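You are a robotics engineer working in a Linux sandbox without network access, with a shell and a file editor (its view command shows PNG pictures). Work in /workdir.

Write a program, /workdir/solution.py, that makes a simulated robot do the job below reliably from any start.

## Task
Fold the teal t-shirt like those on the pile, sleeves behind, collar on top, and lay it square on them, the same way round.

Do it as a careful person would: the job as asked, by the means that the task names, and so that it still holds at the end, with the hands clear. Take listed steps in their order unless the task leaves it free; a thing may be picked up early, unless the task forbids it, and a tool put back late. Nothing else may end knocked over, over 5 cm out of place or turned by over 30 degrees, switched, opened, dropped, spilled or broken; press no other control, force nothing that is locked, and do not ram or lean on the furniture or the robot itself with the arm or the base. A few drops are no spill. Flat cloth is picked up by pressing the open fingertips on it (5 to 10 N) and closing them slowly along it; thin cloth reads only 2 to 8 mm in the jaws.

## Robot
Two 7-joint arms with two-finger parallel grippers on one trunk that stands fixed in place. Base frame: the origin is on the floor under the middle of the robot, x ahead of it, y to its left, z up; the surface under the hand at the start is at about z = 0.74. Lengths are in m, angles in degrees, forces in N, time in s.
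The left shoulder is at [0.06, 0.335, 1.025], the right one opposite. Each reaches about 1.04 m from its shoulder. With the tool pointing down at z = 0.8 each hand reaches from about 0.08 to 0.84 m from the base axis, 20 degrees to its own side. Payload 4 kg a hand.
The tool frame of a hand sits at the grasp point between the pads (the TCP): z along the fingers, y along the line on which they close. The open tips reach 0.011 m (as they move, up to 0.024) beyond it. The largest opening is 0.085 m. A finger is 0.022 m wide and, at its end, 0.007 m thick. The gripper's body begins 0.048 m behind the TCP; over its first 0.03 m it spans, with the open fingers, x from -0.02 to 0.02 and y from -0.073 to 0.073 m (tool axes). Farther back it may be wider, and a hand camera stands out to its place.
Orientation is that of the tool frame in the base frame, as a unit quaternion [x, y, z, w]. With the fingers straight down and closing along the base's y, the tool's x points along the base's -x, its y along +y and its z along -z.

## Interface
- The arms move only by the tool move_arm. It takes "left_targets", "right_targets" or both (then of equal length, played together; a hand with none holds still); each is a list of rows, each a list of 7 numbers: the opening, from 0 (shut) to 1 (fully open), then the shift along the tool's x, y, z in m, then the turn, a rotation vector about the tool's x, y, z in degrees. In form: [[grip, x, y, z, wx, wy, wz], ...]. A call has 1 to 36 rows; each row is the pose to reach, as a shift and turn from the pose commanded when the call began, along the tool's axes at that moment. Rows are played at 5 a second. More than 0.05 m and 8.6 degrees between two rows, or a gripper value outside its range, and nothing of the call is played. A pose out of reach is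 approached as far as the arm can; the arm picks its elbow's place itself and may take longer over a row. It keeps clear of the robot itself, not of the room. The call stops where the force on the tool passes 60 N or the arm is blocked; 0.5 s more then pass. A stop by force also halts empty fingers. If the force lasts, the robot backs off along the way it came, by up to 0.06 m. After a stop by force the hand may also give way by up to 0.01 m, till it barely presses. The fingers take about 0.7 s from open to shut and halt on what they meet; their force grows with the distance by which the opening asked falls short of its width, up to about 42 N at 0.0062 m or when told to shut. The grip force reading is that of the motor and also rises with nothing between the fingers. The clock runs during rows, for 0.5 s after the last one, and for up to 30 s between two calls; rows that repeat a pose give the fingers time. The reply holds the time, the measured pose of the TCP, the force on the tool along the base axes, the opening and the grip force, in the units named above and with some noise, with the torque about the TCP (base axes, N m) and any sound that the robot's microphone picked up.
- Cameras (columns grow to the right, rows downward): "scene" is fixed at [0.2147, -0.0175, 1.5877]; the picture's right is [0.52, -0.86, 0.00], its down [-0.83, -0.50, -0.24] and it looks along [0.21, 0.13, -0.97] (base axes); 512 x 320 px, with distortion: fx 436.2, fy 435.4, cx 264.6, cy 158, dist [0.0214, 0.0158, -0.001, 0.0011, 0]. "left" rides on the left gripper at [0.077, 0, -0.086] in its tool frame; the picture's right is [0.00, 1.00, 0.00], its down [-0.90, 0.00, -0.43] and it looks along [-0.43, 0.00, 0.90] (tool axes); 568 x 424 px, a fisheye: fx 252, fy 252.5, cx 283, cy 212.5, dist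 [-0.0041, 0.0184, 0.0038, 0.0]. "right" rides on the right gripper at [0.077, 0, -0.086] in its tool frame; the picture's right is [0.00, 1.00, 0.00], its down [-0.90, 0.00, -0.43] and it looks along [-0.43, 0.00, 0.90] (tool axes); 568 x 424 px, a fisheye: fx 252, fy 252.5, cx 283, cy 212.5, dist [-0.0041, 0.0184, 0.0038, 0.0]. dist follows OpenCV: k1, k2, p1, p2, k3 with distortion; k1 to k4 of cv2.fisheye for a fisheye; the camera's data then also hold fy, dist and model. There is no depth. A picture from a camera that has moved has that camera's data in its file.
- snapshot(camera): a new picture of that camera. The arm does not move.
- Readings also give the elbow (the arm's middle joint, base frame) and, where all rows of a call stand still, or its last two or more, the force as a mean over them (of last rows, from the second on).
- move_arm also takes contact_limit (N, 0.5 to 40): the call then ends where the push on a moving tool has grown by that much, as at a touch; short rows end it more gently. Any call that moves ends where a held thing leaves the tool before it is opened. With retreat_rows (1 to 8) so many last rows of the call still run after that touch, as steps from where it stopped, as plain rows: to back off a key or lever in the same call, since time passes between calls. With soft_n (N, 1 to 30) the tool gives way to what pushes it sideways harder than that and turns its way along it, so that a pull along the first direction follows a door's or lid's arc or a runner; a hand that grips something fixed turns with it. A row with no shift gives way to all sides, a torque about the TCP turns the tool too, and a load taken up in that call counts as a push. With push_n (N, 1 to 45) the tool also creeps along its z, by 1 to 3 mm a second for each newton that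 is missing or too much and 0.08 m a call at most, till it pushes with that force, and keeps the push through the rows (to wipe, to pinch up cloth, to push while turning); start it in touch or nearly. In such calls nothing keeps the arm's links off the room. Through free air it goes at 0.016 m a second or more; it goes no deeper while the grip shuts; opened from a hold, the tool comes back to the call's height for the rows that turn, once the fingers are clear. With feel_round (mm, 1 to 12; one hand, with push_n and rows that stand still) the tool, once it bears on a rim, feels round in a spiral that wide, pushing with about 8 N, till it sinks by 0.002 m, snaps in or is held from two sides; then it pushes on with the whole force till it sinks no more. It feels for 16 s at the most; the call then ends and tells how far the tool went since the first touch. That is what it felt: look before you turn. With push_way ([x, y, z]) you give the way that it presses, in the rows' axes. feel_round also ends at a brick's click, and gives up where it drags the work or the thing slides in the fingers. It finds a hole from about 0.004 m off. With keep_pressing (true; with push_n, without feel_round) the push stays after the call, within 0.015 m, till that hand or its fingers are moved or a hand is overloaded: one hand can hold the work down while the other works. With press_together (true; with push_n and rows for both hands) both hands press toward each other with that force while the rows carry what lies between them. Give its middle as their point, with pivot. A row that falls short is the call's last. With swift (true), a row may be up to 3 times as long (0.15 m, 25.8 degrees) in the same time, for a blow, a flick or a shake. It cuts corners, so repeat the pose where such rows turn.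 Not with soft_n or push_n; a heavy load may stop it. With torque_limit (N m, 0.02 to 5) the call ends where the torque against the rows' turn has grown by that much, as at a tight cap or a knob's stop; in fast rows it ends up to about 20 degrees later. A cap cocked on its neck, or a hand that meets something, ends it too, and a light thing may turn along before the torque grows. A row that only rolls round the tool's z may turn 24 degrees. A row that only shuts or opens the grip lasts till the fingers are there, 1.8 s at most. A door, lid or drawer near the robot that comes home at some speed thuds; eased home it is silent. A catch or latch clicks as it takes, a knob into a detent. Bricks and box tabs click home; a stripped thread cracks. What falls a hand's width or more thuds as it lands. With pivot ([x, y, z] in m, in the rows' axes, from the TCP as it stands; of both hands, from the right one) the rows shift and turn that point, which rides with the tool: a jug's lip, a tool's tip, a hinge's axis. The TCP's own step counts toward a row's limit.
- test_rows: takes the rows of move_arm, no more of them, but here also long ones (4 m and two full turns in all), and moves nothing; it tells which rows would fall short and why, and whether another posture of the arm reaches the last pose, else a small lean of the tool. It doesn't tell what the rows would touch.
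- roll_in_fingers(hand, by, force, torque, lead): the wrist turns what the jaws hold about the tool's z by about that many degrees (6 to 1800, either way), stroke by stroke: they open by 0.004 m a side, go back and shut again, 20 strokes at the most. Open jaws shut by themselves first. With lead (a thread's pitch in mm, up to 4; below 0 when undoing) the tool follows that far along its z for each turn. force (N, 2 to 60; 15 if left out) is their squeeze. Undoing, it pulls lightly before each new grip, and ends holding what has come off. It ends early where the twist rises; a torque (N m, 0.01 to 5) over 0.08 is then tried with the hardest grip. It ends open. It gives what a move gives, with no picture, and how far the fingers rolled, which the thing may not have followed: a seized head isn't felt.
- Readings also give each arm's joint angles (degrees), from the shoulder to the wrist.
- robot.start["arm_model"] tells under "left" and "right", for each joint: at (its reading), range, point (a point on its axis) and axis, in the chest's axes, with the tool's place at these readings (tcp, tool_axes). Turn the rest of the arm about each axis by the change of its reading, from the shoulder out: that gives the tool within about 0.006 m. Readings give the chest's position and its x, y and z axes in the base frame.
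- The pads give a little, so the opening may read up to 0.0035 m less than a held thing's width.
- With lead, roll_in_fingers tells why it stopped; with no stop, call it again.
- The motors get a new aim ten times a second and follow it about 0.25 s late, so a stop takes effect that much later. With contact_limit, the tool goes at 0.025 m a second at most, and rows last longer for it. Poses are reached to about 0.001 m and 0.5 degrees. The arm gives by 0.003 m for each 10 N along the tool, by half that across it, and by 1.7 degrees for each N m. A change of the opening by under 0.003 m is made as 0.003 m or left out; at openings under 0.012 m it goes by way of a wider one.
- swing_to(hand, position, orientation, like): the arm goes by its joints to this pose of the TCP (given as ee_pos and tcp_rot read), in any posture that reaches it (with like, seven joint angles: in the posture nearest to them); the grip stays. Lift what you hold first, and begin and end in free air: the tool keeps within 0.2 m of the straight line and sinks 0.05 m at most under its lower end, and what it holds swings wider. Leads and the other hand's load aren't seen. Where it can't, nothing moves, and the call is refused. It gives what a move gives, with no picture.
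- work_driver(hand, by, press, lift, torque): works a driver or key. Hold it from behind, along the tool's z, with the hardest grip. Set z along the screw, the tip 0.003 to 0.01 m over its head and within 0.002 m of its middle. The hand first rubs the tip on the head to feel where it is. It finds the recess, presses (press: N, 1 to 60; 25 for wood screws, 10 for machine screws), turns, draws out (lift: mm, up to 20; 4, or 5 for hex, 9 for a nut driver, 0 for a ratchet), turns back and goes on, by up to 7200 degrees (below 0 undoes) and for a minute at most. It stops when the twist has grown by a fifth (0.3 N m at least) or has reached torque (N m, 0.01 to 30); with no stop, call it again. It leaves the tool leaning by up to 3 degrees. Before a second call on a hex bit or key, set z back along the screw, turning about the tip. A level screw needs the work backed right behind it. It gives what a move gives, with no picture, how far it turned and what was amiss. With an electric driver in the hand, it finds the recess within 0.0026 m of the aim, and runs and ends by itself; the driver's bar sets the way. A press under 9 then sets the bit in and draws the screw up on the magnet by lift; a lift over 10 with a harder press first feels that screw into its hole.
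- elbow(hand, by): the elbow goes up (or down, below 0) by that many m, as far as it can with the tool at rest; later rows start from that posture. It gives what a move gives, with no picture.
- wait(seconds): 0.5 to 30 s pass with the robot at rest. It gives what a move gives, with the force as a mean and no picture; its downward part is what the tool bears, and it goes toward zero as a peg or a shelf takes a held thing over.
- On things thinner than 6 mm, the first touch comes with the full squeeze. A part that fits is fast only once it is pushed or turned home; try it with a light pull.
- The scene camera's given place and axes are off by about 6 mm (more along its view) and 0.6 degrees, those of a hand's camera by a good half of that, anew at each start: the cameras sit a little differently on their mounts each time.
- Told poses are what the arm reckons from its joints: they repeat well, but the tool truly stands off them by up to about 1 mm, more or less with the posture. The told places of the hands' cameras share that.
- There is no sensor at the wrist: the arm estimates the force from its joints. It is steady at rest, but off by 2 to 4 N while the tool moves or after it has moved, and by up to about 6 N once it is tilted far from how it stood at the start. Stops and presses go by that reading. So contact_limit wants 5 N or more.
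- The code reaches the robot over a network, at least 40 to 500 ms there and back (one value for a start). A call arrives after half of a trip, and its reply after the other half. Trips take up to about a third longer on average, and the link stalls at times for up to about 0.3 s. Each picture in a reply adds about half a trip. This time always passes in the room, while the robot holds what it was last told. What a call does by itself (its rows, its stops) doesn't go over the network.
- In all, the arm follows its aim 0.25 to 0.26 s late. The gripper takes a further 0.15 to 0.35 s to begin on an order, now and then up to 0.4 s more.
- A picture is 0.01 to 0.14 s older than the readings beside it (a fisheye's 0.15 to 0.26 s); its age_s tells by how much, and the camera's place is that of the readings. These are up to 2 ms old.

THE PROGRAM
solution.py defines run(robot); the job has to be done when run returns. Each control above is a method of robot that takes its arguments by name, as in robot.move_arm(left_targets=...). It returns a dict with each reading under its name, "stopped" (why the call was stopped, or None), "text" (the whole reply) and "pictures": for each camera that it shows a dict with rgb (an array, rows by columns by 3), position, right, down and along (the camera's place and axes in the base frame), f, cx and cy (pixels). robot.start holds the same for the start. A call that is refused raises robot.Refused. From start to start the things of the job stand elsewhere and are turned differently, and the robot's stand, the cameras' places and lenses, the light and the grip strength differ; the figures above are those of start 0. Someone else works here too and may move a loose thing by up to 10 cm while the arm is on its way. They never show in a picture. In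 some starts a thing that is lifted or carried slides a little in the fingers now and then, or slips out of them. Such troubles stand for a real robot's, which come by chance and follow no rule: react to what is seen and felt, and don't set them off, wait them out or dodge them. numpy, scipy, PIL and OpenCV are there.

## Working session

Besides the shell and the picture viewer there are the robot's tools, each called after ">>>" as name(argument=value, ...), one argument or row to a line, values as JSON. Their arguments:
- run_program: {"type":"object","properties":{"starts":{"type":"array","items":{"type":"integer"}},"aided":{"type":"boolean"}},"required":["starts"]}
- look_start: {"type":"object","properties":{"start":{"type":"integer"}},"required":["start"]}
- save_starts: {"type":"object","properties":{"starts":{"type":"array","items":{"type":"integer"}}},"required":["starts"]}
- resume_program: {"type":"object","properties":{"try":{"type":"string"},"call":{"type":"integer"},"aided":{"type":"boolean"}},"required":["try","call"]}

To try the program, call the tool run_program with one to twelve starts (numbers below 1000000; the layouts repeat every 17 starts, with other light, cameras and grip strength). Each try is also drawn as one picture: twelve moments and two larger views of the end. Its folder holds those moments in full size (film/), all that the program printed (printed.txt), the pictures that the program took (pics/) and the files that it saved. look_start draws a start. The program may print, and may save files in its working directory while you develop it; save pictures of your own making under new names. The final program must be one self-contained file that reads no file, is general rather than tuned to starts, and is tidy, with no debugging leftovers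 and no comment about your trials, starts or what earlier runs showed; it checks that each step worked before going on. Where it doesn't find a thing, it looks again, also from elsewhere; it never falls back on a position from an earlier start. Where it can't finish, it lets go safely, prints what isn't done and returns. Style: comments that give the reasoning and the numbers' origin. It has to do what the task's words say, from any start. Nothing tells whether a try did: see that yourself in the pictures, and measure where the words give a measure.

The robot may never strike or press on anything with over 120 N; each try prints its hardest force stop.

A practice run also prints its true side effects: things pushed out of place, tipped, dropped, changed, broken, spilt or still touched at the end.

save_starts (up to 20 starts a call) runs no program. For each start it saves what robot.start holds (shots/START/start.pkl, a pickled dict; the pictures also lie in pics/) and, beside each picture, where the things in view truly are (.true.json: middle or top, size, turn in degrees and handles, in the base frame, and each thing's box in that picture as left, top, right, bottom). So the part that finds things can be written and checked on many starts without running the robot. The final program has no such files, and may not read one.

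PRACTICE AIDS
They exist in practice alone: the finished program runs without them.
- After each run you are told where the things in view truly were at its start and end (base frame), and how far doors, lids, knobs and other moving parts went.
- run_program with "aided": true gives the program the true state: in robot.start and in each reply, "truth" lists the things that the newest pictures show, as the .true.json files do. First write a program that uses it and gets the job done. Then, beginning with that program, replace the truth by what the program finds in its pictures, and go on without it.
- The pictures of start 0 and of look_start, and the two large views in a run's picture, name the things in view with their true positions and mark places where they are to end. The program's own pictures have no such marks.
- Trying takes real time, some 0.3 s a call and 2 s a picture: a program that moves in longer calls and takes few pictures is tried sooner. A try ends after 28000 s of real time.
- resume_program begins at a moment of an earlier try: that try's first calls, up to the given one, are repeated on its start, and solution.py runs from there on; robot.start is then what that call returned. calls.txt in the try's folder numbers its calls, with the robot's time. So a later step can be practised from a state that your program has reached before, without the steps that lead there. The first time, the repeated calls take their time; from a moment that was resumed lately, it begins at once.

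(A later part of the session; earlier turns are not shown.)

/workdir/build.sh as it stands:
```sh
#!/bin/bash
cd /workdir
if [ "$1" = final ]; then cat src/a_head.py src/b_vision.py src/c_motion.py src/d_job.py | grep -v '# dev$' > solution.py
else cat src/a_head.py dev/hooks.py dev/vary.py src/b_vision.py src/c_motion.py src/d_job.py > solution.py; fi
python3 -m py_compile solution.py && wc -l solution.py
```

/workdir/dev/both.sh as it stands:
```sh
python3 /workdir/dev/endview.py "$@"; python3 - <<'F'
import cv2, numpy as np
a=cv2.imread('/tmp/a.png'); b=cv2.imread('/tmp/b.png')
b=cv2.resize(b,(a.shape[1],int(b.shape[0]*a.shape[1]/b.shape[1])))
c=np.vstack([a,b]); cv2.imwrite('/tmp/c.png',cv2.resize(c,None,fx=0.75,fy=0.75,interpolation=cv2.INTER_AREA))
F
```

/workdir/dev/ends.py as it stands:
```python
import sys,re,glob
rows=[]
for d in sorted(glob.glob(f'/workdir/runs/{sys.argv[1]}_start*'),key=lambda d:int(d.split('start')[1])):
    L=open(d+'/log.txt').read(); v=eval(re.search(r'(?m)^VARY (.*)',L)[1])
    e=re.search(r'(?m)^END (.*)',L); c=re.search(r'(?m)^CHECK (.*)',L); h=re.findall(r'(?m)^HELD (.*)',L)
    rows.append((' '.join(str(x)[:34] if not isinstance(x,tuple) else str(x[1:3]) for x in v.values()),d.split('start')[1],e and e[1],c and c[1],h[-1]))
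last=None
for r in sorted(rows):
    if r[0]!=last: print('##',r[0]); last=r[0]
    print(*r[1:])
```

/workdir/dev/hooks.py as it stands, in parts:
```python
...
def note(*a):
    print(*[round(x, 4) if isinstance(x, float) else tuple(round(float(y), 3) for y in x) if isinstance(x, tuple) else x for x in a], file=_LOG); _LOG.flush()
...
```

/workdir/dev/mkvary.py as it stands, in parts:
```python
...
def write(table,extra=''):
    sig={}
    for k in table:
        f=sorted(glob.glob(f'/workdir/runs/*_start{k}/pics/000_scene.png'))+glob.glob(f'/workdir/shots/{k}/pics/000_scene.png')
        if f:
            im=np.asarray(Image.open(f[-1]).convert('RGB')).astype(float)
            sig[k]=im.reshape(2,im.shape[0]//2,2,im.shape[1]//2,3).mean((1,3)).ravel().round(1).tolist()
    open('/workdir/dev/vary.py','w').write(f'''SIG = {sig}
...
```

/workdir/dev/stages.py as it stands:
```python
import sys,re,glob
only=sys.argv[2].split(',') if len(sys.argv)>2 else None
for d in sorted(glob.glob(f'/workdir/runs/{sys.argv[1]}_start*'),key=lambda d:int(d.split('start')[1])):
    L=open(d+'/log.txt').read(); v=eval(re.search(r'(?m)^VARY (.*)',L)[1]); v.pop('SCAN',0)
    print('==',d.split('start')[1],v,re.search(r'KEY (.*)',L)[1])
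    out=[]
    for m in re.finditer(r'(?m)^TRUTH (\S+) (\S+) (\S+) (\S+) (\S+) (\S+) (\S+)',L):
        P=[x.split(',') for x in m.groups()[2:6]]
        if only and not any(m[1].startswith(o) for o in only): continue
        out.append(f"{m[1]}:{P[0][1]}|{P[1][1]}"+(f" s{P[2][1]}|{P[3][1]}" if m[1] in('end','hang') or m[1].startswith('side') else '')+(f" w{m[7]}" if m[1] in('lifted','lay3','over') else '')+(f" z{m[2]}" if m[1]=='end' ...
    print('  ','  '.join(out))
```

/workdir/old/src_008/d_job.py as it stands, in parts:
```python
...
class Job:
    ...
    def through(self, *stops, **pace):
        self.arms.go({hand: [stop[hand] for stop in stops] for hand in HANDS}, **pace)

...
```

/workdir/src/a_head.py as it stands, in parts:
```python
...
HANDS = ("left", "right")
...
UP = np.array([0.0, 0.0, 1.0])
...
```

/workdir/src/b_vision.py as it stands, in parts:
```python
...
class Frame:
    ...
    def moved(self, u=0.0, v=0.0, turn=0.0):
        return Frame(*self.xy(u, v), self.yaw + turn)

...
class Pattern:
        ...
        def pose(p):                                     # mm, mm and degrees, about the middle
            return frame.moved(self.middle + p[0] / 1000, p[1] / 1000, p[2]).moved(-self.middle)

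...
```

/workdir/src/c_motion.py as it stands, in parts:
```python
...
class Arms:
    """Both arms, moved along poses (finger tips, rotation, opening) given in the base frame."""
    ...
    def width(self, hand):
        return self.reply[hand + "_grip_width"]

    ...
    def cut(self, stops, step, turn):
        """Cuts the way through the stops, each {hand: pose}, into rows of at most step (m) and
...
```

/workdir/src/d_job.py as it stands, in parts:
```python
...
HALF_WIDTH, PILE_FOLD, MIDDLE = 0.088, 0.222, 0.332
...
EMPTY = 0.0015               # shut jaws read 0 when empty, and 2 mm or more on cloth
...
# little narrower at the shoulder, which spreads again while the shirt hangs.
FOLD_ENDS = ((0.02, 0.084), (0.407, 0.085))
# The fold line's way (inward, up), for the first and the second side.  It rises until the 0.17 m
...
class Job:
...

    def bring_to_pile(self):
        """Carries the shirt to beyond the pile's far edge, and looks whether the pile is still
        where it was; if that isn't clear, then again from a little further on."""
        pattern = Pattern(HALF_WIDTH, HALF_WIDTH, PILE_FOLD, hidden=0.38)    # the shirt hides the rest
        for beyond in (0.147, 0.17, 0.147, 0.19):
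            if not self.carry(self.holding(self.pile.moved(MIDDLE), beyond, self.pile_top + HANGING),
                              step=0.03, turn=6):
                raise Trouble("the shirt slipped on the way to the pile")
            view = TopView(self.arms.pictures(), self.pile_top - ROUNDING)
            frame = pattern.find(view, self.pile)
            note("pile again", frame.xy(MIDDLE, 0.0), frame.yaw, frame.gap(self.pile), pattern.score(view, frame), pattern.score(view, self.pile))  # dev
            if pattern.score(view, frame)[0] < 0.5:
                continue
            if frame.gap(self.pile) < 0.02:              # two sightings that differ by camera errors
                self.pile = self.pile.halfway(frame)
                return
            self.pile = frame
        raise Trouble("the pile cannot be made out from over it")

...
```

>>> run_program(
  starts=[30,47,57,74,141,32,17,33,65,27,21,53],
  aided=true,
)

```text
start 30: the program ran to its end; ended at 133 s after 62 calls; force stops 0; side effects: none; picture: runs/018_start30/film.png
truly, at the start (base frame, m): teal t-shirt middle [0.531, 0.103, 0.742], its own corners (two of the hem, then the upper outer ends) [[0.281, 0.24, 0.742], [0.322, -0.091, 0.742], [0.676, -0.133, 0.743], [0.613, 0.367, 0.743]], the middle of its top edge [0.732, 0.128, 0.742], 100% lying open; folded teal t-shirt middle [0.457, -0.33, 0.771], turned -59.0 degrees; folded teal t-shirt middle [0.463, -0.325, 0.75], turned -62.0 degrees
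truly, at the end (base frame, m): teal t-shirt middle [0.45, -0.33, 0.798], its own corners (two of the hem, then the upper outer ends) [[0.526, -0.256, 0.786], [0.51, -0.303, 0.792], [0.469, -0.259, 0.805], [0.495, -0.313, 0.805]], the middle of its top edge [0.543, -0.274, 0.783], 26% lying open; folded teal t-shirt middle [0.463, -0.325, 0.75], turned -62.0 degrees; folded teal t-shirt middle [0.457, -0.33, 0.771], turned -59.0 degrees; duster middle [0.41, -0.659, 0.761], its own corners [[0.494, -0.595, 0.746], [0.486, -0.684, 0.741], [0.411, -0.745, 0.741], [0.406, -0.596, 0.768]], 24% lying open
Done: the shirt lies folded on the pile.

start 47: the program ran to its end; ended at 133 s after 62 calls; force stops 0; side effects: none; picture: runs/018_start47/film.png
truly, at the start (base frame, m): teal t-shirt middle [0.531, 0.103, 0.742], its own corners (two of the hem, then the upper outer ends) [[0.281, 0.239, 0.742], [0.322, -0.091, 0.742], [0.676, -0.133, 0.743], [0.613, 0.367, 0.743]], the middle of its top edge [0.732, 0.128, 0.742], 100% lying open; folded teal t-shirt middle [0.457, -0.33, 0.771], turned -59.0 degrees; folded teal t-shirt middle [0.463, -0.325, 0.75], turned -62.0 degrees
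truly, at the end (base frame, m): teal t-shirt middle [0.45, -0.33, 0.799], its own corners (two of the hem, then the upper outer ends) [[0.519, -0.247, 0.786], [0.497, -0.299, 0.797], [0.459, -0.248, 0.801], [0.5, -0.343, 0.801]], the middle of its top edge [0.546, -0.269, 0.783], 26% lying open; folded teal t-shirt middle [0.463, -0.325, 0.75], turned -62.0 degrees; folded teal t-shirt middle [0.457, -0.33, 0.771], turned -59.0 degrees; duster middle [0.41, -0.659, 0.761], its own corners [[0.493, -0.595, 0.746], [0.485, -0.684, 0.741], [0.411, -0.745, 0.741], [0.406, -0.596, 0.768]], 24% lying open
Done: the shirt lies folded on the pile.

start 57: the program ran to its end; ended at 129 s after 62 calls; force stops 0; side effects: none; picture: runs/018_start57/film.png
truly, at the start (base frame, m): teal t-shirt middle [0.504, -0.009, 0.742], its own corners (two of the hem, then the upper outer ends) [[0.279, 0.165, 0.742], [0.267, -0.167, 0.742], [0.61, -0.265, 0.743], [0.628, 0.239, 0.743]], the middle of its top edge [0.707, -0.016, 0.742], 100% lying open; folded teal t-shirt middle [0.474, -0.461, 0.771], turned -71.0 degrees; folded teal t-shirt middle [0.483, -0.451, 0.75], turned -73.0 degrees
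truly, at the end (base frame, m): teal t-shirt middle [0.475, -0.462, 0.796], its own corners (two of the hem, then the upper outer ends) [[0.546, -0.41, 0.791], [0.584, -0.474, 0.786], [0.504, -0.439, 0.786], [0.534, -0.5, 0.802]], the middle of its top edge [0.578, -0.425, 0.783], 27% lying open; folded teal t-shirt middle [0.474, -0.461, 0.771], turned -71.0 degrees; folded teal t-shirt middle [0.483, -0.451, 0.75], turned -73.0 degrees; duster middle [0.36, -0.709, 0.761], its own corners [[0.443, -0.645, 0.746], [0.435, -0.734, 0.741], [0.361, -0.795, 0.741], [0.356, -0.646, 0.768]], 24% lying open
Done: the shirt lies folded on the pile.

start 74: the program ran to its end; ended at 131 s after 62 calls; force stops 0; side effects: none; picture: runs/018_start74/film.png
truly, at the start (base frame, m): teal t-shirt middle [0.504, -0.009, 0.742], its own corners (two of the hem, then the upper outer ends) [[0.278, 0.165, 0.742], [0.267, -0.167, 0.742], [0.61, -0.265, 0.743], [0.627, 0.239, 0.743]], the middle of its top edge [0.707, -0.016, 0.742], 100% lying open; folded teal t-shirt middle [0.475, -0.461, 0.771], turned -71.0 degrees; folded teal t-shirt middle [0.483, -0.451, 0.75], turned -73.0 degrees
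truly, at the end (base frame, m): teal t-shirt middle [0.474, -0.457, 0.797], its own corners (two of the hem, then the upper outer ends) [[0.543, -0.425, 0.793], [0.562, -0.438, 0.799], [0.502, -0.428, 0.803], [0.54, -0.486, 0.798]], the middle of its top edge [0.575, -0.423, 0.784], 26% lying open; folded teal t-shirt middle [0.483, -0.451, 0.75], turned -73.0 degrees; folded teal t-shirt middle [0.475, -0.461, 0.771], turned -71.0 degrees; duster middle [0.36, -0.709, 0.761], its own corners [[0.444, -0.645, 0.746], [0.436, -0.734, 0.741], [0.361, -0.795, 0.741], [0.356, -0.646, 0.768]], 24% lying open
Done: the shirt lies folded on the pile.

start 141: the program ran to its end; ended at 128 s after 62 calls; force stops 0; side effects: none; picture: runs/018_start141/film.png
truly, at the start (base frame, m): teal t-shirt middle [0.476, 0.061, 0.742], its own corners (two of the hem, then the upper outer ends) [[0.22, 0.187, 0.742], [0.275, -0.141, 0.742], [0.629, -0.169, 0.742], [0.548, 0.329, 0.743]], the middle of its top edge [0.676, 0.094, 0.742], 100% lying open; folded teal t-shirt middle [0.423, -0.408, 0.771], turned -114.0 degrees; folded teal t-shirt middle [0.432, -0.403, 0.75], turned -116.0 degrees
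truly, at the end (base frame, m): teal t-shirt middle [0.422, -0.405, 0.798], its own corners (two of the hem, then the upper outer ends) [[0.544, -0.39, 0.786], [0.504, -0.458, 0.786], [0.465, -0.409, 0.786], [0.439, -0.476, 0.805]], the middle of its top edge [0.518, -0.457, 0.784], 26% lying open; folded teal t-shirt middle [0.432, -0.403, 0.75], turned -116.0 degrees; folded teal t-shirt middle [0.423, -0.408, 0.771], turned -114.0 degrees; duster middle [0.36, -0.709, 0.761], its own corners [[0.443, -0.645, 0.746], [0.435, -0.734, 0.741], [0.361, -0.795, 0.741], [0.356, -0.646, 0.768]], 24% lying open
Done: the shirt lies folded on the pile.

start 32: the program ran to its end; ended at 132 s after 62 calls; force stops 0; side effects: none; picture: runs/018_start32/film.png
truly, at the start (base frame, m): teal t-shirt middle [0.523, -0.046, 0.742], its own corners (two of the hem, then the upper outer ends) [[0.275, 0.094, 0.742], [0.311, -0.237, 0.742], [0.665, -0.284, 0.743], [0.609, 0.217, 0.743]], the middle of its top edge [0.725, -0.024, 0.742], 100% lying open; folded teal t-shirt middle [0.444, -0.349, 0.771], turned -91.0 degrees; folded teal t-shirt middle [0.454, -0.347, 0.75], turned -93.0 degrees
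truly, at the end (base frame, m): teal t-shirt middle [0.44, -0.348, 0.799], its own corners (two of the hem, then the upper outer ends) [[0.521, -0.333, 0.787], [0.518, -0.359, 0.796], [0.479, -0.337, 0.807], [0.486, -0.41, 0.804]], the middle of its top edge [0.548, -0.34, 0.783], 25% lying open; folded teal t-shirt middle [0.444, -0.349, 0.771], turned -91.0 degrees; folded teal t-shirt middle [0.454, -0.347, 0.75], turned -93.0 degrees
Done: the shirt lies folded on the pile.

start 17: the program ran to its end; ended at 122 s after 62 calls; force stops 0; side effects: none; picture: runs/018_start17/film.png
truly, at the start (base frame, m): teal t-shirt middle [0.493, -0.006, 0.742], its own corners (two of the hem, then the upper outer ends) [[0.247, 0.138, 0.742], [0.278, -0.193, 0.742], [0.63, -0.247, 0.743], [0.584, 0.255, 0.743]], the middle of its top edge [0.695, 0.012, 0.742], 100% lying open; folded teal t-shirt middle [0.411, -0.357, 0.771], turned -62.0 degrees; folded teal t-shirt middle [0.418, -0.352, 0.75], turned -65.0 degrees
truly, at the end (base frame, m): teal t-shirt middle [0.4, -0.355, 0.797], its own corners (two of the hem, then the upper outer ends) [[0.455, -0.327, 0.797], [0.486, -0.335, 0.789], [0.41, -0.289, 0.793], [0.46, -0.385, 0.796]], the middle of its top edge [0.5, -0.295, 0.783], 25% lying open; folded teal t-shirt middle [0.411, -0.357, 0.771], turned -62.0 degrees; folded teal t-shirt middle [0.418, -0.352, 0.75], turned -65.0 degrees
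Done: the shirt lies folded on the pile.

start 33: the program ran to its end; ended at 152 s after 62 calls; force stops 0; side effects: none; picture: runs/018_start33/film.png
truly, at the start (base frame, m): teal t-shirt middle [0.504, 0.066, 0.742], its own corners (two of the hem, then the upper outer ends) [[0.269, 0.228, 0.742], [0.276, -0.105, 0.742], [0.624, -0.183, 0.743], [0.613, 0.321, 0.743]], the middle of its top edge [0.707, 0.071, 0.742], 100% lying open; folded teal t-shirt middle [0.389, -0.361, 0.771], turned -92.0 degrees; folded teal t-shirt middle [0.399, -0.361, 0.75], turned -95.0 degrees
truly, at the end (base frame, m): teal t-shirt middle [0.387, -0.361, 0.796], its own corners (two of the hem, then the upper outer ends) [[0.482, -0.352, 0.788], [0.458, -0.384, 0.801], [0.429, -0.297, 0.798], [0.426, -0.381, 0.792]], the middle of its top edge [0.497, -0.367, 0.783], 26% lying open; folded teal t-shirt middle [0.389, -0.361, 0.771], turned -92.0 degrees; folded teal t-shirt middle [0.399, -0.361, 0.75], turned -95.0 degrees
Done: the shirt lies folded on the pile.

start 65: the program ran to its end; ended at 148 s after 62 calls; force stops 0; side effects: none; picture: runs/018_start65/film.png
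truly, at the start (base frame, m): teal t-shirt middle [0.5, 0.013, 0.742], its own corners (two of the hem, then the upper outer ends) [[0.277, 0.191, 0.742], [0.261, -0.142, 0.742], [0.602, -0.245, 0.743], [0.627, 0.259, 0.743]], the middle of its top edge [0.703, 0.003, 0.742], 100% lying open; folded teal t-shirt middle [0.449, -0.392, 0.771], turned -59.0 degrees; folded teal t-shirt middle [0.455, -0.387, 0.75], turned -62.0 degrees
truly, at the end (base frame, m): teal t-shirt middle [0.446, -0.39, 0.798], its own corners (two of the hem, then the upper outer ends) [[0.51, -0.308, 0.793], [0.514, -0.355, 0.805], [0.46, -0.317, 0.805], [0.501, -0.371, 0.803]], the middle of its top edge [0.531, -0.34, 0.783], 26% lying open; folded teal t-shirt middle [0.449, -0.392, 0.771], turned -59.0 degrees; folded teal t-shirt middle [0.455, -0.387, 0.75], turned -62.0 degrees; duster middle [0.36, -0.709, 0.761], its own corners [[0.444, -0.645, 0.746], [0.436, -0.734, 0.741], [0.361, -0.795, 0.741], [0.356, -0.646, 0.768]], 24% lying open
Done: the shirt lies folded on the pile.

start 27: the program ran to its end; ended at 131 s after 62 calls; force stops 0; side effects: none; picture: runs/018_start27/film.png
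truly, at the start (base frame, m): teal t-shirt middle [0.468, 0.082, 0.742], its own corners (two of the hem, then the upper outer ends) [[0.22, 0.223, 0.742], [0.255, -0.108, 0.742], [0.609, -0.157, 0.743], [0.556, 0.345, 0.743]], the middle of its top edge [0.67, 0.103, 0.742], 100% lying open; folded teal t-shirt middle [0.507, -0.373, 0.771], turned -88.0 degrees; folded teal t-shirt middle [0.518, -0.368, 0.75], turned -90.0 degrees
truly, at the end (base frame, m): teal t-shirt middle [0.507, -0.378, 0.797], its own corners (two of the hem, then the upper outer ends) [[0.576, -0.355, 0.804], [0.613, -0.411, 0.789], [0.553, -0.351, 0.794], [0.55, -0.44, 0.798]], the middle of its top edge [0.615, -0.376, 0.786], 26% lying open; folded teal t-shirt middle [0.518, -0.368, 0.75], turned -90.0 degrees; folded teal t-shirt middle [0.507, -0.373, 0.771], turned -88.0 degrees; duster middle [0.36, -0.659, 0.761], its own corners [[0.443, -0.595, 0.746], [0.435, -0.684, 0.741], [0.361, -0.745, 0.741], [0.356, -0.596, 0.768]], 24% lying open
Done: the shirt lies folded on the pile.

start 21: the program ran to its end; ended at 133 s after 62 calls; force stops 0; side effects: none; picture: runs/018_start21/film.png
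truly, at the start (base frame, m): teal t-shirt middle [0.535, 0.048, 0.742], its own corners (two of the hem, then the upper outer ends) [[0.252, 0.089, 0.742], [0.406, -0.206, 0.742], [0.752, -0.123, 0.743], [0.52, 0.325, 0.743]], the middle of its top edge [0.715, 0.141, 0.742], 100% lying open; folded teal t-shirt middle [0.436, -0.436, 0.771], turned -78.0 degrees; folded teal t-shirt middle [0.446, -0.424, 0.75], turned -80.0 degrees
truly, at the end (base frame, m): teal t-shirt middle [0.43, -0.438, 0.797], its own corners (two of the hem, then the upper outer ends) [[0.512, -0.4, 0.794], [0.513, -0.421, 0.796], [0.479, -0.41, 0.795], [0.486, -0.492, 0.797]], the middle of its top edge [0.533, -0.414, 0.783], 25% lying open; folded teal t-shirt middle [0.436, -0.436, 0.771], turned -78.0 degrees; folded teal t-shirt middle [0.446, -0.424, 0.75], turned -80.0 degrees; duster middle [0.36, -0.709, 0.761], its own corners [[0.443, -0.645, 0.746], [0.435, -0.734, 0.741], [0.361, -0.795, 0.741], [0.356, -0.646, 0.768]], 24% lying open
Done: the shirt lies folded on the pile.

start 53: the program ran to its end; ended at 141 s after 62 calls; force stops 0; side effects: none; picture: runs/018_start53/film.png
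truly, at the start (base frame, m): teal t-shirt middle [0.509, 0.065, 0.742], its own corners (two of the hem, then the upper outer ends) [[0.288, 0.245, 0.742], [0.268, -0.087, 0.742], [0.608, -0.194, 0.743], [0.639, 0.309, 0.743]], the middle of its top edge [0.712, 0.052, 0.742], 100% lying open; folded teal t-shirt middle [0.401, -0.438, 0.771], turned -80.0 degrees; folded teal t-shirt middle [0.412, -0.426, 0.75], turned -83.0 degrees
truly, at the end (base frame, m): teal t-shirt middle [0.396, -0.439, 0.796], its own corners (two of the hem, then the upper outer ends) [[0.49, -0.387, 0.791], [0.472, -0.45, 0.803], [0.429, -0.373, 0.802], [0.449, -0.47, 0.8]], the middle of its top edge [0.501, -0.426, 0.784], 25% lying open; folded teal t-shirt middle [0.412, -0.426, 0.75], turned -83.0 degrees; folded teal t-shirt middle [0.401, -0.438, 0.771], turned -80.0 degrees; duster middle [0.36, -0.709, 0.761], its own corners [[0.443, -0.645, 0.746], [0.435, -0.734, 0.741], [0.361, -0.795, 0.741], [0.356, -0.646, 0.768]], 24% lying open
Done: the shirt lies folded on the pile.
```

```bash
cd /workdir; python3 dev/ends.py 018; python3 dev/stages.py 018 | paste - - | cut -c1-200; for k in 30 47 57 74 141 32 17 33 65 27 21 53; do echo $k $(grep -h RIPPLE runs/018_start$k/log.txt) $(grep -h EDGES runs/018_start$k/log.txt | tail -1); done; bash dev/both.sh 018 30 47 57 74 141 32 17 33 65 27 21 53
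```

```text
## 
141 c -2,2 neck 107,-6 corners -96,-87 108,-83 98,86 -98,72 hem 66 -13 top 0.819 aim 0,4 0.6 0.0114 (0.659, 0.759) 0.0 [0.0075, 0.0075]
17 c -9,7 neck 108,13 corners -103,88 -101,-71 104,-78 106,91 hem 6 -16 top 0.82 aim -3,1 -0.3 0.0132 (0.746, 0.795) 0.0 [0.0065, 0.0068]
21 c -6,-1 neck 99,1 corners -100,78 -104,-83 100,-90 100,82 hem 19 -1 top 0.819 aim -1,-2 1.1 0.0032 (0.798, 0.786) 0.0 [0.0076, 0.0064]
27 c 0,-5 neck 108,-7 corners -91,77 -98,-84 103,-97 102,81 hem 16 -42 top 0.822 aim 2,2 0.5 0.0158 (0.777, 0.796) 0.0 [0.0072, 0.0079]
30 c -6,4 neck 103,4 corners -98,87 -106,-73 97,-89 98,92 hem 28 -4 top 0.822 aim -3,4 0.5 0.0037 (0.798, 0.785) 0.0 [0.008, 0.0067]
32 c -4,1 neck 104,11 corners -95,80 -96,-85 106,-77 103,91 hem 17 -9 top 0.822 aim 1,2 1.0 0.0077 (0.683, 0.787) 0.0 [0.008, 0.0066]
33 c -2,0 neck 108,-2 corners -95,-79 101,-88 108,76 -91,87 hem 12 -21 top 0.818 aim 2,-1 -0.3 0.0092 (0.803, 0.791) 0.0 [0.0076, 0.0068]
47 c -6,4 neck 108,6 corners -101,77 -101,-78 104,-83 105,85 hem 39 6 top 0.826 aim -1,3 -0.2 0.0067 (0.668, 0.818) 0.0 [0.0076, 0.0072]
53 c -5,0 neck 101,-6 corners -101,79 -108,-81 94,-95 103,83 hem 35 -24 top 0.816 aim -1,0 -0.1 0.0068 (0.774, 0.797) 0.0 [0.0082, 0.007]
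57 c 1,-1 neck 110,0 corners -95,76 -94,-82 106,-91 106,89 hem 25 -48 top 0.817 aim 4,1 0.5 0.0071 (0.767, 0.793) 0.0 [0.0068, 0.0079]
65 c -2,3 neck 97,2 corners -95,79 -98,-78 105,-83 103,90 hem 41 -2 top 0.821 aim 1,5 0.6 0.0118 (0.766, 0.777) 0.0 [0.0072, 0.0072]
74 c 0,4 neck 107,3 corners -94,82 -94,-79 111,-75 99,101 hem 12 -7 top 0.819 aim 2,4 0.5 0.0097 (0.811, 0.787) 0.0 [0.0066, 0.0077]
== 17 {} None	   side-1:160|-32 s49|252  side1:14|-26 s58|-48  over:2|-11 w6.5/6.8
== 21 {} None	   side-1:163|-34 s72|252  side1:16|-30 s73|-71  over:9|-11 w7.6/6.4
== 27 {} None	   side-1:158|-7 s70|248  side1:7|-27 s64|-73  over:24|-19 w7.2/7.9
== 30 {} None	   side1:21|-158 s-250|-75  side-1:28|-15 s59|-75  over:16|-12 w7.6/6.7
== 32 {} None	   side-1:165|-29 s68|251  side1:15|-28 s66|-70  over:9|-10 w7.7/6.6
== 33 {} None	   side1:20|-157 s-249|-65  side-1:22|-17 s58|-67  over:9|-26 w7.2/6.8
== 47 {} None	   side1:30|-168 s-253|-63  side-1:41|-19 s60|-80  over:32|-5 w7.2/7.2
== 53 {} None	   side1:23|-160 s-248|-68  side-1:30|-13 s65|-68  over:24|-22 w8.2/7.0
== 57 {} None	   side-1:164|-26 s68|249  side1:20|-29 s66|-65  over:23|-22 w6.8/7.6
== 65 {} None	   side1:16|-165 s-253|-76  side-1:19|-13 s60|-79  over:29|-8 w7.2/7.2
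== 74 {} None	   side-1:162|-39 s70|249  side1:13|-41 s67|-69  over:16|1 w6.6/7.7
== 141 {} None	   side-1:145|-34 s67|241  side1:28|-37 s68|-69  over:39|-9 w8.1/7.5
30 RIPPLE 0.0 RIPPLE 0.006 EDGES [0.089 0.085 0.084 0.083 0.087] [0.085 0.088 0.088 0.087 0.085]
47 RIPPLE 0.002 RIPPLE 0.002 EDGES [0.089 0.084 0.08 0.08 0.086] [0.09 0.087 0.085 0.084 0.082]
57 RIPPLE 0.001 RIPPLE 0.003 EDGES [0.083 0.084 0.086 0.086 0.09 ] [0.084 0.085 0.086 0.088 0.09 ]
74 RIPPLE 0.001 RIPPLE 0.003 EDGES [0.08 0.084 0.086 0.084 0.087] [0.084 0.084 0.085 0.087 0.089]
141 RIPPLE 0.0 RIPPLE 0.014 EDGES [0.084 0.085 0.087 0.089 0.088] [0.09 0.086 0.087 0.087 0.088]
32 RIPPLE 0.001 RIPPLE 0.003 EDGES [0.083 0.084 0.086 0.085 0.087] [0.086 0.085 0.087 0.087 0.087]
17 RIPPLE 0.0 RIPPLE 0.005 EDGES [0.082 0.084 0.085 0.081 0.083] [0.083 0.084 0.083 0.08 0.082]
33 RIPPLE 0.0 RIPPLE 0.007 EDGES [0.087 0.085 0.085 0.085 0.088] [0.087 0.087 0.088 0.087 0.085]
65 RIPPLE 0.0 RIPPLE 0.004 EDGES [0.085 0.083 0.082 0.082 0.088] [0.084 0.085 0.085 0.086 0.084]
27 RIPPLE 0.0 RIPPLE 0.005 EDGES [0.079 0.084 0.088 0.089 0.09 ] [0.088 0.086 0.087 0.089 0.092]
21 RIPPLE 0.0 RIPPLE 0.004 EDGES [0.083 0.084 0.085 0.084 0.083] [0.087 0.085 0.086 0.084 0.088]
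53 RIPPLE 0.0 RIPPLE 0.006 EDGES [0.087 0.084 0.084 0.083 0.09 ] [0.086 0.085 0.086 0.087 0.086]
```

View /tmp/c.png

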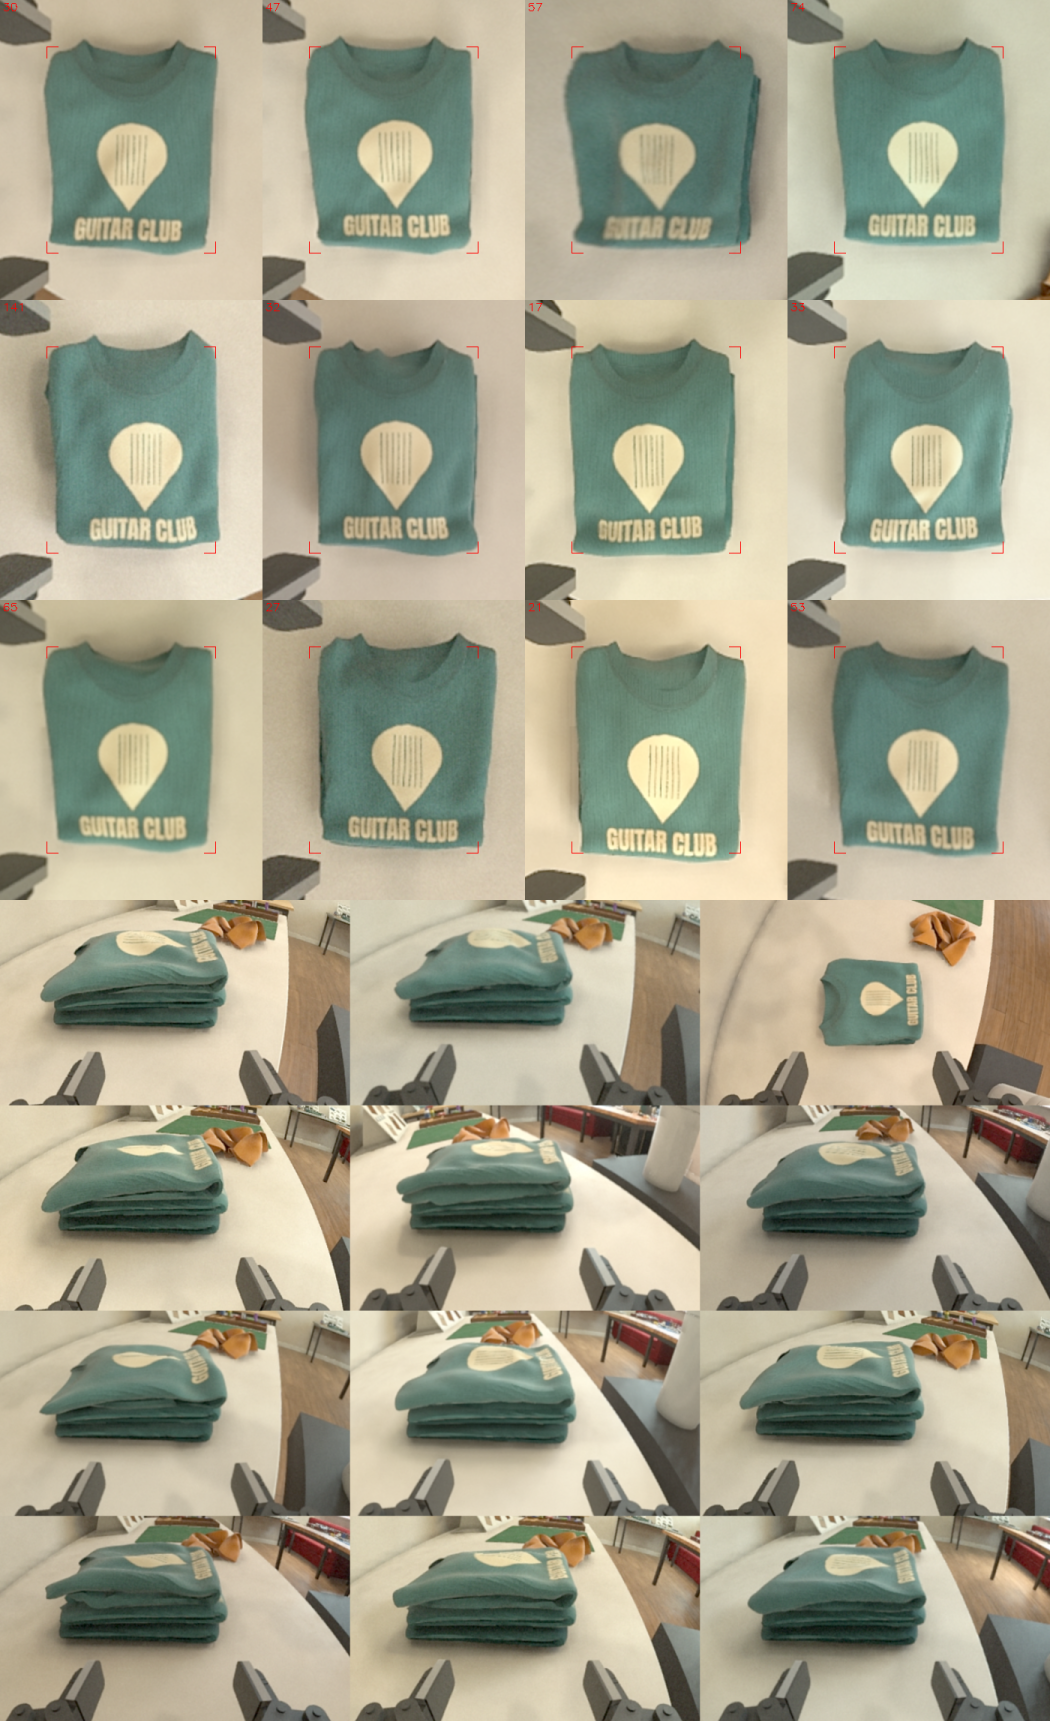

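```bash
cd /workdir && sed -i 's/^FOLD_ENDS = ((0.02, 0.084), (0.407, 0.085))/FOLD_ENDS = ((0.02, 0.086), (0.407, 0.085))/' src/d_job.py && cat > dev/faults.py <<'F'
FAULT = None
_vary = vary
def vary(robot, G):
    _vary(robot, G)
    F = G['FAULT']
    if not F: return
    def wrap(cls, name, nth, before):
        old = getattr(cls, name); count = [0]
        def new(self, *a, **k):
            count[0] += 1
            if count[0] == nth:
                note('FAULT', str(F)); r = before(self, old, a, k)
                if r is not None: return r[0]
            return old(self, *a, **k)
        setattr(cls, name, new)
    if F[0] == 'shirt':
        def f(job, old, a, k): job.shirt = job.shirt.moved(*F[3])
        wrap(Job, F[1], F[2], f)
    if F[0] == 'pile':
        def f(job, old, a, k): job.pile = job.pile.moved(MIDDLE).moved(*F[1]).moved(-MIDDLE)
        wrap(Job, 'bring_to_pile', 1, f)
    if F[0] == 'miss':
        old = Arms.play; count = [0]
        def play(self, paths, **o):
            if 'push_n' in o:
                count[0] += 1
                if count[0] in F[1]:
                    note('FAULT', str(F))
                    if F[2] in paths: paths[F[2]] = [(p, r, paths[F[2]][0][2]) for p, r, g in paths[F[2]]]
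                    old(self, paths, **o)
                    p, r, g = self.pose[F[2]]
                    self.through({F[2]: (p + 0.015 * UP, r, g)}, {F[2]: (None, None, 0.0)}, {F[2]: (None, None, 0.0)}, {F[2]: (None, None, 0.0)}, {F[2]: (None, None, 0.0)})
                    return
            old(self, paths, **o)
        Arms.play = play
    if F[0] == 'slip':
        def f(job, old, a, k):
            arms = job.arms; paths = arms.cut(a, k.get('step', 0.048), k.get('turn', 8.4))
            n = max(1, int(len(paths['left']) * F[2]))
            arms.play({h: p[:n] for h, p in paths.items()})
            for g in (0.5, 0.5, 0.0):
                arms.through(*[{h: (None, None, g if h in F[3] else 0.0) for h in HANDS}] * 4)
            note('SLIPPED', [arms.width(h) for h in HANDS])
            return (min(map(arms.width, HANDS)) > EMPTY,)
        wrap(Job, 'carry', F[1], f)
F
cd dev && python3 - <<'F'
import mkvary
T={137:('shirt','tuck',1,(0.03,0.07,8)),138:('shirt','tuck',2,(-0.03,-0.08,-6)),139:('shirt','pick_up',1,(0.06,0.05,10)),
140:('pile',(0.06,0.07,12)),142:('pile',(-0.07,-0.06,-12)),143:('miss',(1,4),'left'),
144:('slip',1,0.4,('right',)),145:('slip',1,0.4,('left',)),146:('slip',3,0.15,('left','right')),
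147:('slip',5,1.0,('left',)),148:('slip',7,0.5,('left',)),141:('slip',8,0.7,('right',))}
mkvary.write({k:{'FAULT':v} for k,v in T.items()},open('faults.py').read())
F
cd .. && ./build.sh
```

```text
871 solution.py
```

>>> run_program(
  starts=[137,138,139,140,142,143,144,145,146,147,148,141],
  aided=true,
)

```text
start 137: the program ran to its end; ended at 139 s after 71 calls; force stops 0; side effects: none; picture: runs/019_start137/film.png
truly, at the start (base frame, m): teal t-shirt middle [0.524, 0.147, 0.742], its own corners (two of the hem, then the upper outer ends) [[0.289, 0.309, 0.742], [0.296, -0.024, 0.742], [0.644, -0.103, 0.743], [0.634, 0.402, 0.743]], the middle of its top edge [0.727, 0.151, 0.742], 100% lying open; folded teal t-shirt middle [0.495, -0.373, 0.771], turned -105.0 degrees; folded teal t-shirt middle [0.504, -0.373, 0.75], turned -107.0 degrees
truly, at the end (base frame, m): teal t-shirt middle [0.493, -0.37, 0.797], its own corners (two of the hem, then the upper outer ends) [[0.578, -0.385, 0.801], [0.576, -0.414, 0.788], [0.539, -0.377, 0.793], [0.525, -0.436, 0.807]], the middle of its top edge [0.598, -0.391, 0.783], 25% lying open; folded teal t-shirt middle [0.504, -0.373, 0.75], turned -107.0 degrees; folded teal t-shirt middle [0.495, -0.373, 0.771], turned -105.0 degrees; duster middle [0.36, -0.609, 0.761], its own corners [[0.443, -0.545, 0.746], [0.435, -0.634, 0.741], [0.361, -0.695, 0.741], [0.356, -0.546, 0.768]], 24% lying open
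Done: the shirt lies folded on the pile.

start 138: the program ran to its end; ended at 168 s after 71 calls; force stops 0; side effects: none; picture: runs/019_start138/film.png
truly, at the start (base frame, m): teal t-shirt middle [0.509, 0.065, 0.742], its own corners (two of the hem, then the upper outer ends) [[0.288, 0.245, 0.742], [0.268, -0.087, 0.742], [0.608, -0.194, 0.743], [0.639, 0.309, 0.743]], the middle of its top edge [0.712, 0.052, 0.742], 100% lying open; folded teal t-shirt middle [0.401, -0.438, 0.771], turned -80.0 degrees; folded teal t-shirt middle [0.412, -0.426, 0.75], turned -83.0 degrees
truly, at the end (base frame, m): teal t-shirt middle [0.397, -0.436, 0.797], its own corners (two of the hem, then the upper outer ends) [[0.473, -0.406, 0.79], [0.468, -0.445, 0.796], [0.44, -0.367, 0.803], [0.442, -0.454, 0.808]], the middle of its top edge [0.512, -0.417, 0.782], 27% lying open; folded teal t-shirt middle [0.412, -0.426, 0.75], turned -83.0 degrees; folded teal t-shirt middle [0.401, -0.438, 0.771], turned -80.0 degrees; duster middle [0.36, -0.709, 0.761], its own corners [[0.443, -0.645, 0.746], [0.435, -0.734, 0.741], [0.361, -0.795, 0.741], [0.356, -0.646, 0.768]], 24% lying open
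Done: the shirt lies folded on the pile.

start 139: the program ran to its end; ended at 147 s after 71 calls; force stops 0; side effects: none; picture: runs/019_start139/film.png
truly, at the start (base frame, m): teal t-shirt middle [0.499, 0.023, 0.742], its own corners (two of the hem, then the upper outer ends) [[0.282, 0.208, 0.742], [0.255, -0.124, 0.742], [0.593, -0.238, 0.743], [0.632, 0.264, 0.742]], the middle of its top edge [0.701, 0.006, 0.742], 100% lying open; folded teal t-shirt middle [0.429, -0.441, 0.771], turned -93.0 degrees; folded teal t-shirt middle [0.439, -0.441, 0.75], turned -95.0 degrees
truly, at the end (base frame, m): teal t-shirt middle [0.427, -0.439, 0.798], its own corners (two of the hem, then the upper outer ends) [[0.529, -0.406, 0.786], [0.506, -0.453, 0.808], [0.472, -0.387, 0.808], [0.477, -0.456, 0.792]], the middle of its top edge [0.532, -0.445, 0.784], 25% lying open; folded teal t-shirt middle [0.429, -0.441, 0.771], turned -93.0 degrees; folded teal t-shirt middle [0.439, -0.441, 0.75], turned -95.0 degrees; duster middle [0.36, -0.709, 0.761], its own corners [[0.444, -0.645, 0.746], [0.436, -0.734, 0.741], [0.361, -0.795, 0.741], [0.356, -0.646, 0.768]], 24% lying open
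Done: the shirt lies folded on the pile.

start 140: the program ran to its end; ended at 160 s after 65 calls; force stops 0; side effects: none; picture: runs/019_start140/film.png
truly, at the start (base frame, m): teal t-shirt middle [0.535, 0.048, 0.742], its own corners (two of the hem, then the upper outer ends) [[0.252, 0.089, 0.742], [0.406, -0.206, 0.742], [0.752, -0.123, 0.743], [0.52, 0.325, 0.743]], the middle of its top edge [0.715, 0.141, 0.742], 100% lying open; folded teal t-shirt middle [0.436, -0.436, 0.771], turned -78.0 degrees; folded teal t-shirt middle [0.446, -0.424, 0.75], turned -80.0 degrees
truly, at the end (base frame, m): teal t-shirt middle [0.433, -0.43, 0.796], its own corners (two of the hem, then the upper outer ends) [[0.512, -0.378, 0.788], [0.514, -0.416, 0.802], [0.471, -0.415, 0.788], [0.487, -0.479, 0.802]], the middle of its top edge [0.538, -0.405, 0.783], 26% lying open; folded teal t-shirt middle [0.446, -0.424, 0.75], turned -80.0 degrees; folded teal t-shirt middle [0.436, -0.436, 0.771], turned -78.0 degrees; duster middle [0.36, -0.709, 0.761], its own corners [[0.443, -0.645, 0.746], [0.435, -0.734, 0.741], [0.361, -0.795, 0.741], [0.356, -0.646, 0.768]], 24% lying open
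Done: the shirt lies folded on the pile.

start 142: the program ran to its end; ended at 134 s after 65 calls; force stops 0; side effects: none; picture: runs/019_start142/film.png
truly, at the start (base frame, m): teal t-shirt middle [0.504, -0.009, 0.742], its own corners (two of the hem, then the upper outer ends) [[0.278, 0.165, 0.742], [0.267, -0.167, 0.742], [0.61, -0.265, 0.743], [0.627, 0.239, 0.743]], the middle of its top edge [0.707, -0.016, 0.742], 100% lying open; folded teal t-shirt middle [0.475, -0.461, 0.771], turned -71.0 degrees; folded teal t-shirt middle [0.483, -0.451, 0.75], turned -73.0 degrees
truly, at the end (base frame, m): teal t-shirt middle [0.473, -0.466, 0.798], its own corners (two of the hem, then the upper outer ends) [[0.546, -0.42, 0.793], [0.574, -0.487, 0.787], [0.522, -0.439, 0.791], [0.537, -0.508, 0.81]], the middle of its top edge [0.574, -0.423, 0.783], 25% lying open; folded teal t-shirt middle [0.475, -0.461, 0.771], turned -71.0 degrees; folded teal t-shirt middle [0.483, -0.451, 0.75], turned -73.0 degrees; duster middle [0.36, -0.709, 0.761], its own corners [[0.444, -0.645, 0.746], [0.436, -0.734, 0.741], [0.361, -0.795, 0.741], [0.356, -0.646, 0.768]], 24% lying open
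Done: the shirt lies folded on the pile.

start 143: the program ran to its end; ended at 164 s after 70 calls; force stops 0; side effects: none; picture: runs/019_start143/film.png
truly, at the start (base frame, m): teal t-shirt middle [0.483, 0.043, 0.742], its own corners (two of the hem, then the upper outer ends) [[0.248, 0.204, 0.742], [0.255, -0.129, 0.742], [0.604, -0.206, 0.743], [0.592, 0.298, 0.743]], the middle of its top edge [0.686, 0.048, 0.742], 100% lying open; folded teal t-shirt middle [0.413, -0.462, 0.771], turned -102.0 degrees; folded teal t-shirt middle [0.423, -0.464, 0.75], turned -104.0 degrees
truly, at the end (base frame, m): teal t-shirt middle [0.407, -0.453, 0.797], its own corners (two of the hem, then the upper outer ends) [[0.505, -0.428, 0.787], [0.487, -0.507, 0.798], [0.453, -0.391, 0.812], [0.454, -0.513, 0.793]], the middle of its top edge [0.515, -0.47, 0.783], 25% lying open; folded teal t-shirt middle [0.423, -0.464, 0.75], turned -104.0 degrees; folded teal t-shirt middle [0.413, -0.462, 0.771], turned -102.0 degrees; duster middle [0.36, -0.709, 0.761], its own corners [[0.443, -0.645, 0.746], [0.435, -0.734, 0.741], [0.361, -0.795, 0.741], [0.356, -0.646, 0.768]], 24% lying open
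Done: the shirt lies folded on the pile.

start 144: the program ran to its end; ended at 137 s after 65 calls; force stops 0; side effects: none; picture: runs/019_start144/film.png
truly, at the start (base frame, m): teal t-shirt middle [0.466, 0.043, 0.742], its own corners (two of the hem, then the upper outer ends) [[0.212, 0.172, 0.742], [0.263, -0.157, 0.742], [0.617, -0.188, 0.743], [0.54, 0.31, 0.743]], the middle of its top edge [0.666, 0.074, 0.742], 100% lying open; folded teal t-shirt middle [0.439, -0.426, 0.771], turned -88.0 degrees; folded teal t-shirt middle [0.449, -0.421, 0.75], turned -91.0 degrees
truly, at the end (base frame, m): teal t-shirt middle [0.436, -0.424, 0.8], its own corners (two of the hem, then the upper outer ends) [[0.528, -0.396, 0.796], [0.513, -0.447, 0.796], [0.502, -0.443, 0.804], [0.494, -0.475, 0.808]], the middle of its top edge [0.539, -0.417, 0.783], 25% lying open; folded teal t-shirt middle [0.439, -0.426, 0.771], turned -88.0 degrees; folded teal t-shirt middle [0.449, -0.421, 0.75], turned -91.0 degrees; duster middle [0.36, -0.709, 0.761], its own corners [[0.443, -0.645, 0.746], [0.435, -0.734, 0.741], [0.361, -0.795, 0.741], [0.356, -0.646, 0.768]], 24% lying open
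Done: the shirt lies folded on the pile.

start 145: the program ran to its end; ended at 142 s after 72 calls; force stops 0; side effects: none; picture: runs/019_start145/film.png
truly, at the start (base frame, m): teal t-shirt middle [0.479, 0.047, 0.742], its own corners (two of the hem, then the upper outer ends) [[0.215, 0.155, 0.742], [0.293, -0.168, 0.742], [0.649, -0.171, 0.743], [0.532, 0.32, 0.743]], the middle of its top edge [0.676, 0.095, 0.742], 100% lying open; folded teal t-shirt middle [0.361, -0.436, 0.771], turned -75.0 degrees; folded teal t-shirt middle [0.371, -0.424, 0.75], turned -77.0 degrees
truly, at the end (base frame, m): teal t-shirt middle [0.364, -0.434, 0.796], its own corners (two of the hem, then the upper outer ends) [[0.422, -0.399, 0.791], [0.434, -0.522, 0.78], [0.464, -0.523, 0.748], [0.405, -0.42, 0.788]], the middle of its top edge [0.469, -0.391, 0.781], 30% lying open; folded teal t-shirt middle [0.361, -0.436, 0.771], turned -75.0 degrees; folded teal t-shirt middle [0.371, -0.424, 0.75], turned -77.0 degrees; duster middle [0.36, -0.709, 0.761], its own corners [[0.443, -0.645, 0.746], [0.435, -0.734, 0.741], [0.361, -0.795, 0.741], [0.356, -0.646, 0.768]], 24% lying open
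Not done: the shirt does not lie square on the pile

start 146: the program ran to its end; ended at 165 s after 80 calls; force stops 0; side effects: none; picture: runs/019_start146/film.png
truly, at the start (base frame, m): teal t-shirt middle [0.468, 0.082, 0.742], its own corners (two of the hem, then the upper outer ends) [[0.22, 0.223, 0.742], [0.255, -0.108, 0.742], [0.609, -0.157, 0.743], [0.556, 0.345, 0.743]], the middle of its top edge [0.67, 0.103, 0.742], 100% lying open; folded teal t-shirt middle [0.507, -0.373, 0.771], turned -88.0 degrees; folded teal t-shirt middle [0.518, -0.368, 0.75], turned -90.0 degrees
truly, at the end (base frame, m): teal t-shirt middle [0.509, -0.372, 0.797], its own corners (two of the hem, then the upper outer ends) [[0.597, -0.349, 0.795], [0.603, -0.389, 0.793], [0.561, -0.36, 0.794], [0.557, -0.424, 0.802]], the middle of its top edge [0.618, -0.355, 0.782], 26% lying open; folded teal t-shirt middle [0.518, -0.368, 0.75], turned -90.0 degrees; folded teal t-shirt middle [0.507, -0.373, 0.771], turned -88.0 degrees; duster middle [0.36, -0.659, 0.761], its own corners [[0.443, -0.595, 0.746], [0.435, -0.684, 0.741], [0.361, -0.745, 0.741], [0.356, -0.596, 0.768]], 24% lying open
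Done: the shirt lies folded on the pile.

start 147: the program ran to its end; ended at 136 s after 65 calls; force stops 0; side effects: none; picture: runs/019_start147/film.png
truly, at the start (base frame, m): teal t-shirt middle [0.512, 0.012, 0.742], its own corners (two of the hem, then the upper outer ends) [[0.234, 0.079, 0.742], [0.36, -0.23, 0.742], [0.713, -0.179, 0.743], [0.523, 0.288, 0.743]], the middle of its top edge [0.7, 0.088, 0.742], 100% lying open; folded teal t-shirt middle [0.427, -0.363, 0.771], turned -116.0 degrees; folded teal t-shirt middle [0.436, -0.359, 0.75], turned -119.0 degrees
truly, at the end (base frame, m): teal t-shirt middle [0.422, -0.363, 0.798], its own corners (two of the hem, then the upper outer ends) [[0.486, -0.366, 0.803], [0.495, -0.43, 0.788], [0.462, -0.365, 0.805], [0.439, -0.446, 0.801]], the middle of its top edge [0.519, -0.409, 0.783], 26% lying open; folded teal t-shirt middle [0.427, -0.363, 0.771], turned -116.0 degrees; folded teal t-shirt middle [0.436, -0.359, 0.75], turned -119.0 degrees
Done: the shirt lies folded on the pile.

start 148: the program ran to its end; ended at 139 s after 58 calls; force stops 0; side effects: none; picture: runs/019_start148/film.png
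truly, at the start (base frame, m): teal t-shirt middle [0.496, -0.026, 0.742], its own corners (two of the hem, then the upper outer ends) [[0.256, 0.128, 0.742], [0.274, -0.204, 0.742], [0.624, -0.272, 0.743], [0.597, 0.232, 0.743]], the middle of its top edge [0.699, -0.015, 0.742], 100% lying open; folded teal t-shirt middle [0.417, -0.383, 0.771], turned -122.0 degrees; folded teal t-shirt middle [0.425, -0.381, 0.75], turned -125.0 degrees
truly, at the end (base frame, m): teal t-shirt middle [0.572, -0.263, 0.766], its own corners (two of the hem, then the upper outer ends) [[0.524, -0.282, 0.743], [0.562, -0.266, 0.746], [0.545, -0.233, 0.757], [0.56, -0.285, 0.741]], the middle of its top edge [0.578, -0.302, 0.744], 15% lying open; folded teal t-shirt middle [0.417, -0.383, 0.771], turned -122.0 degrees; folded teal t-shirt middle [0.425, -0.381, 0.75], turned -125.0 degrees
Not done: the shirt slipped on the way to the pile

start 141: the program ran to its end; ended at 133 s after 63 calls; force stops 0; side effects: none; picture: runs/019_start141/film.png
truly, at the start (base frame, m): teal t-shirt middle [0.476, 0.061, 0.742], its own corners (two of the hem, then the upper outer ends) [[0.22, 0.187, 0.742], [0.275, -0.141, 0.742], [0.629, -0.169, 0.742], [0.548, 0.329, 0.743]], the middle of its top edge [0.676, 0.094, 0.742], 100% lying open; folded teal t-shirt middle [0.423, -0.408, 0.771], turned -114.0 degrees; folded teal t-shirt middle [0.432, -0.403, 0.75], turned -116.0 degrees
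truly, at the end (base frame, m): teal t-shirt middle [0.463, -0.427, 0.797], its own corners (two of the hem, then the upper outer ends) [[0.553, -0.444, 0.767], [0.533, -0.49, 0.775], [0.5, -0.444, 0.792], [0.487, -0.495, 0.811]], the middle of its top edge [0.55, -0.471, 0.76], 25% lying open; folded teal t-shirt middle [0.423, -0.408, 0.771], turned -114.0 degrees; folded teal t-shirt middle [0.432, -0.403, 0.75], turned -116.0 degrees; duster middle [0.36, -0.709, 0.761], its own corners [[0.443, -0.645, 0.746], [0.435, -0.734, 0.741], [0.361, -0.795, 0.741], [0.356, -0.646, 0.768]], 24% lying open
Not done: the shirt does not lie square on the pile
```

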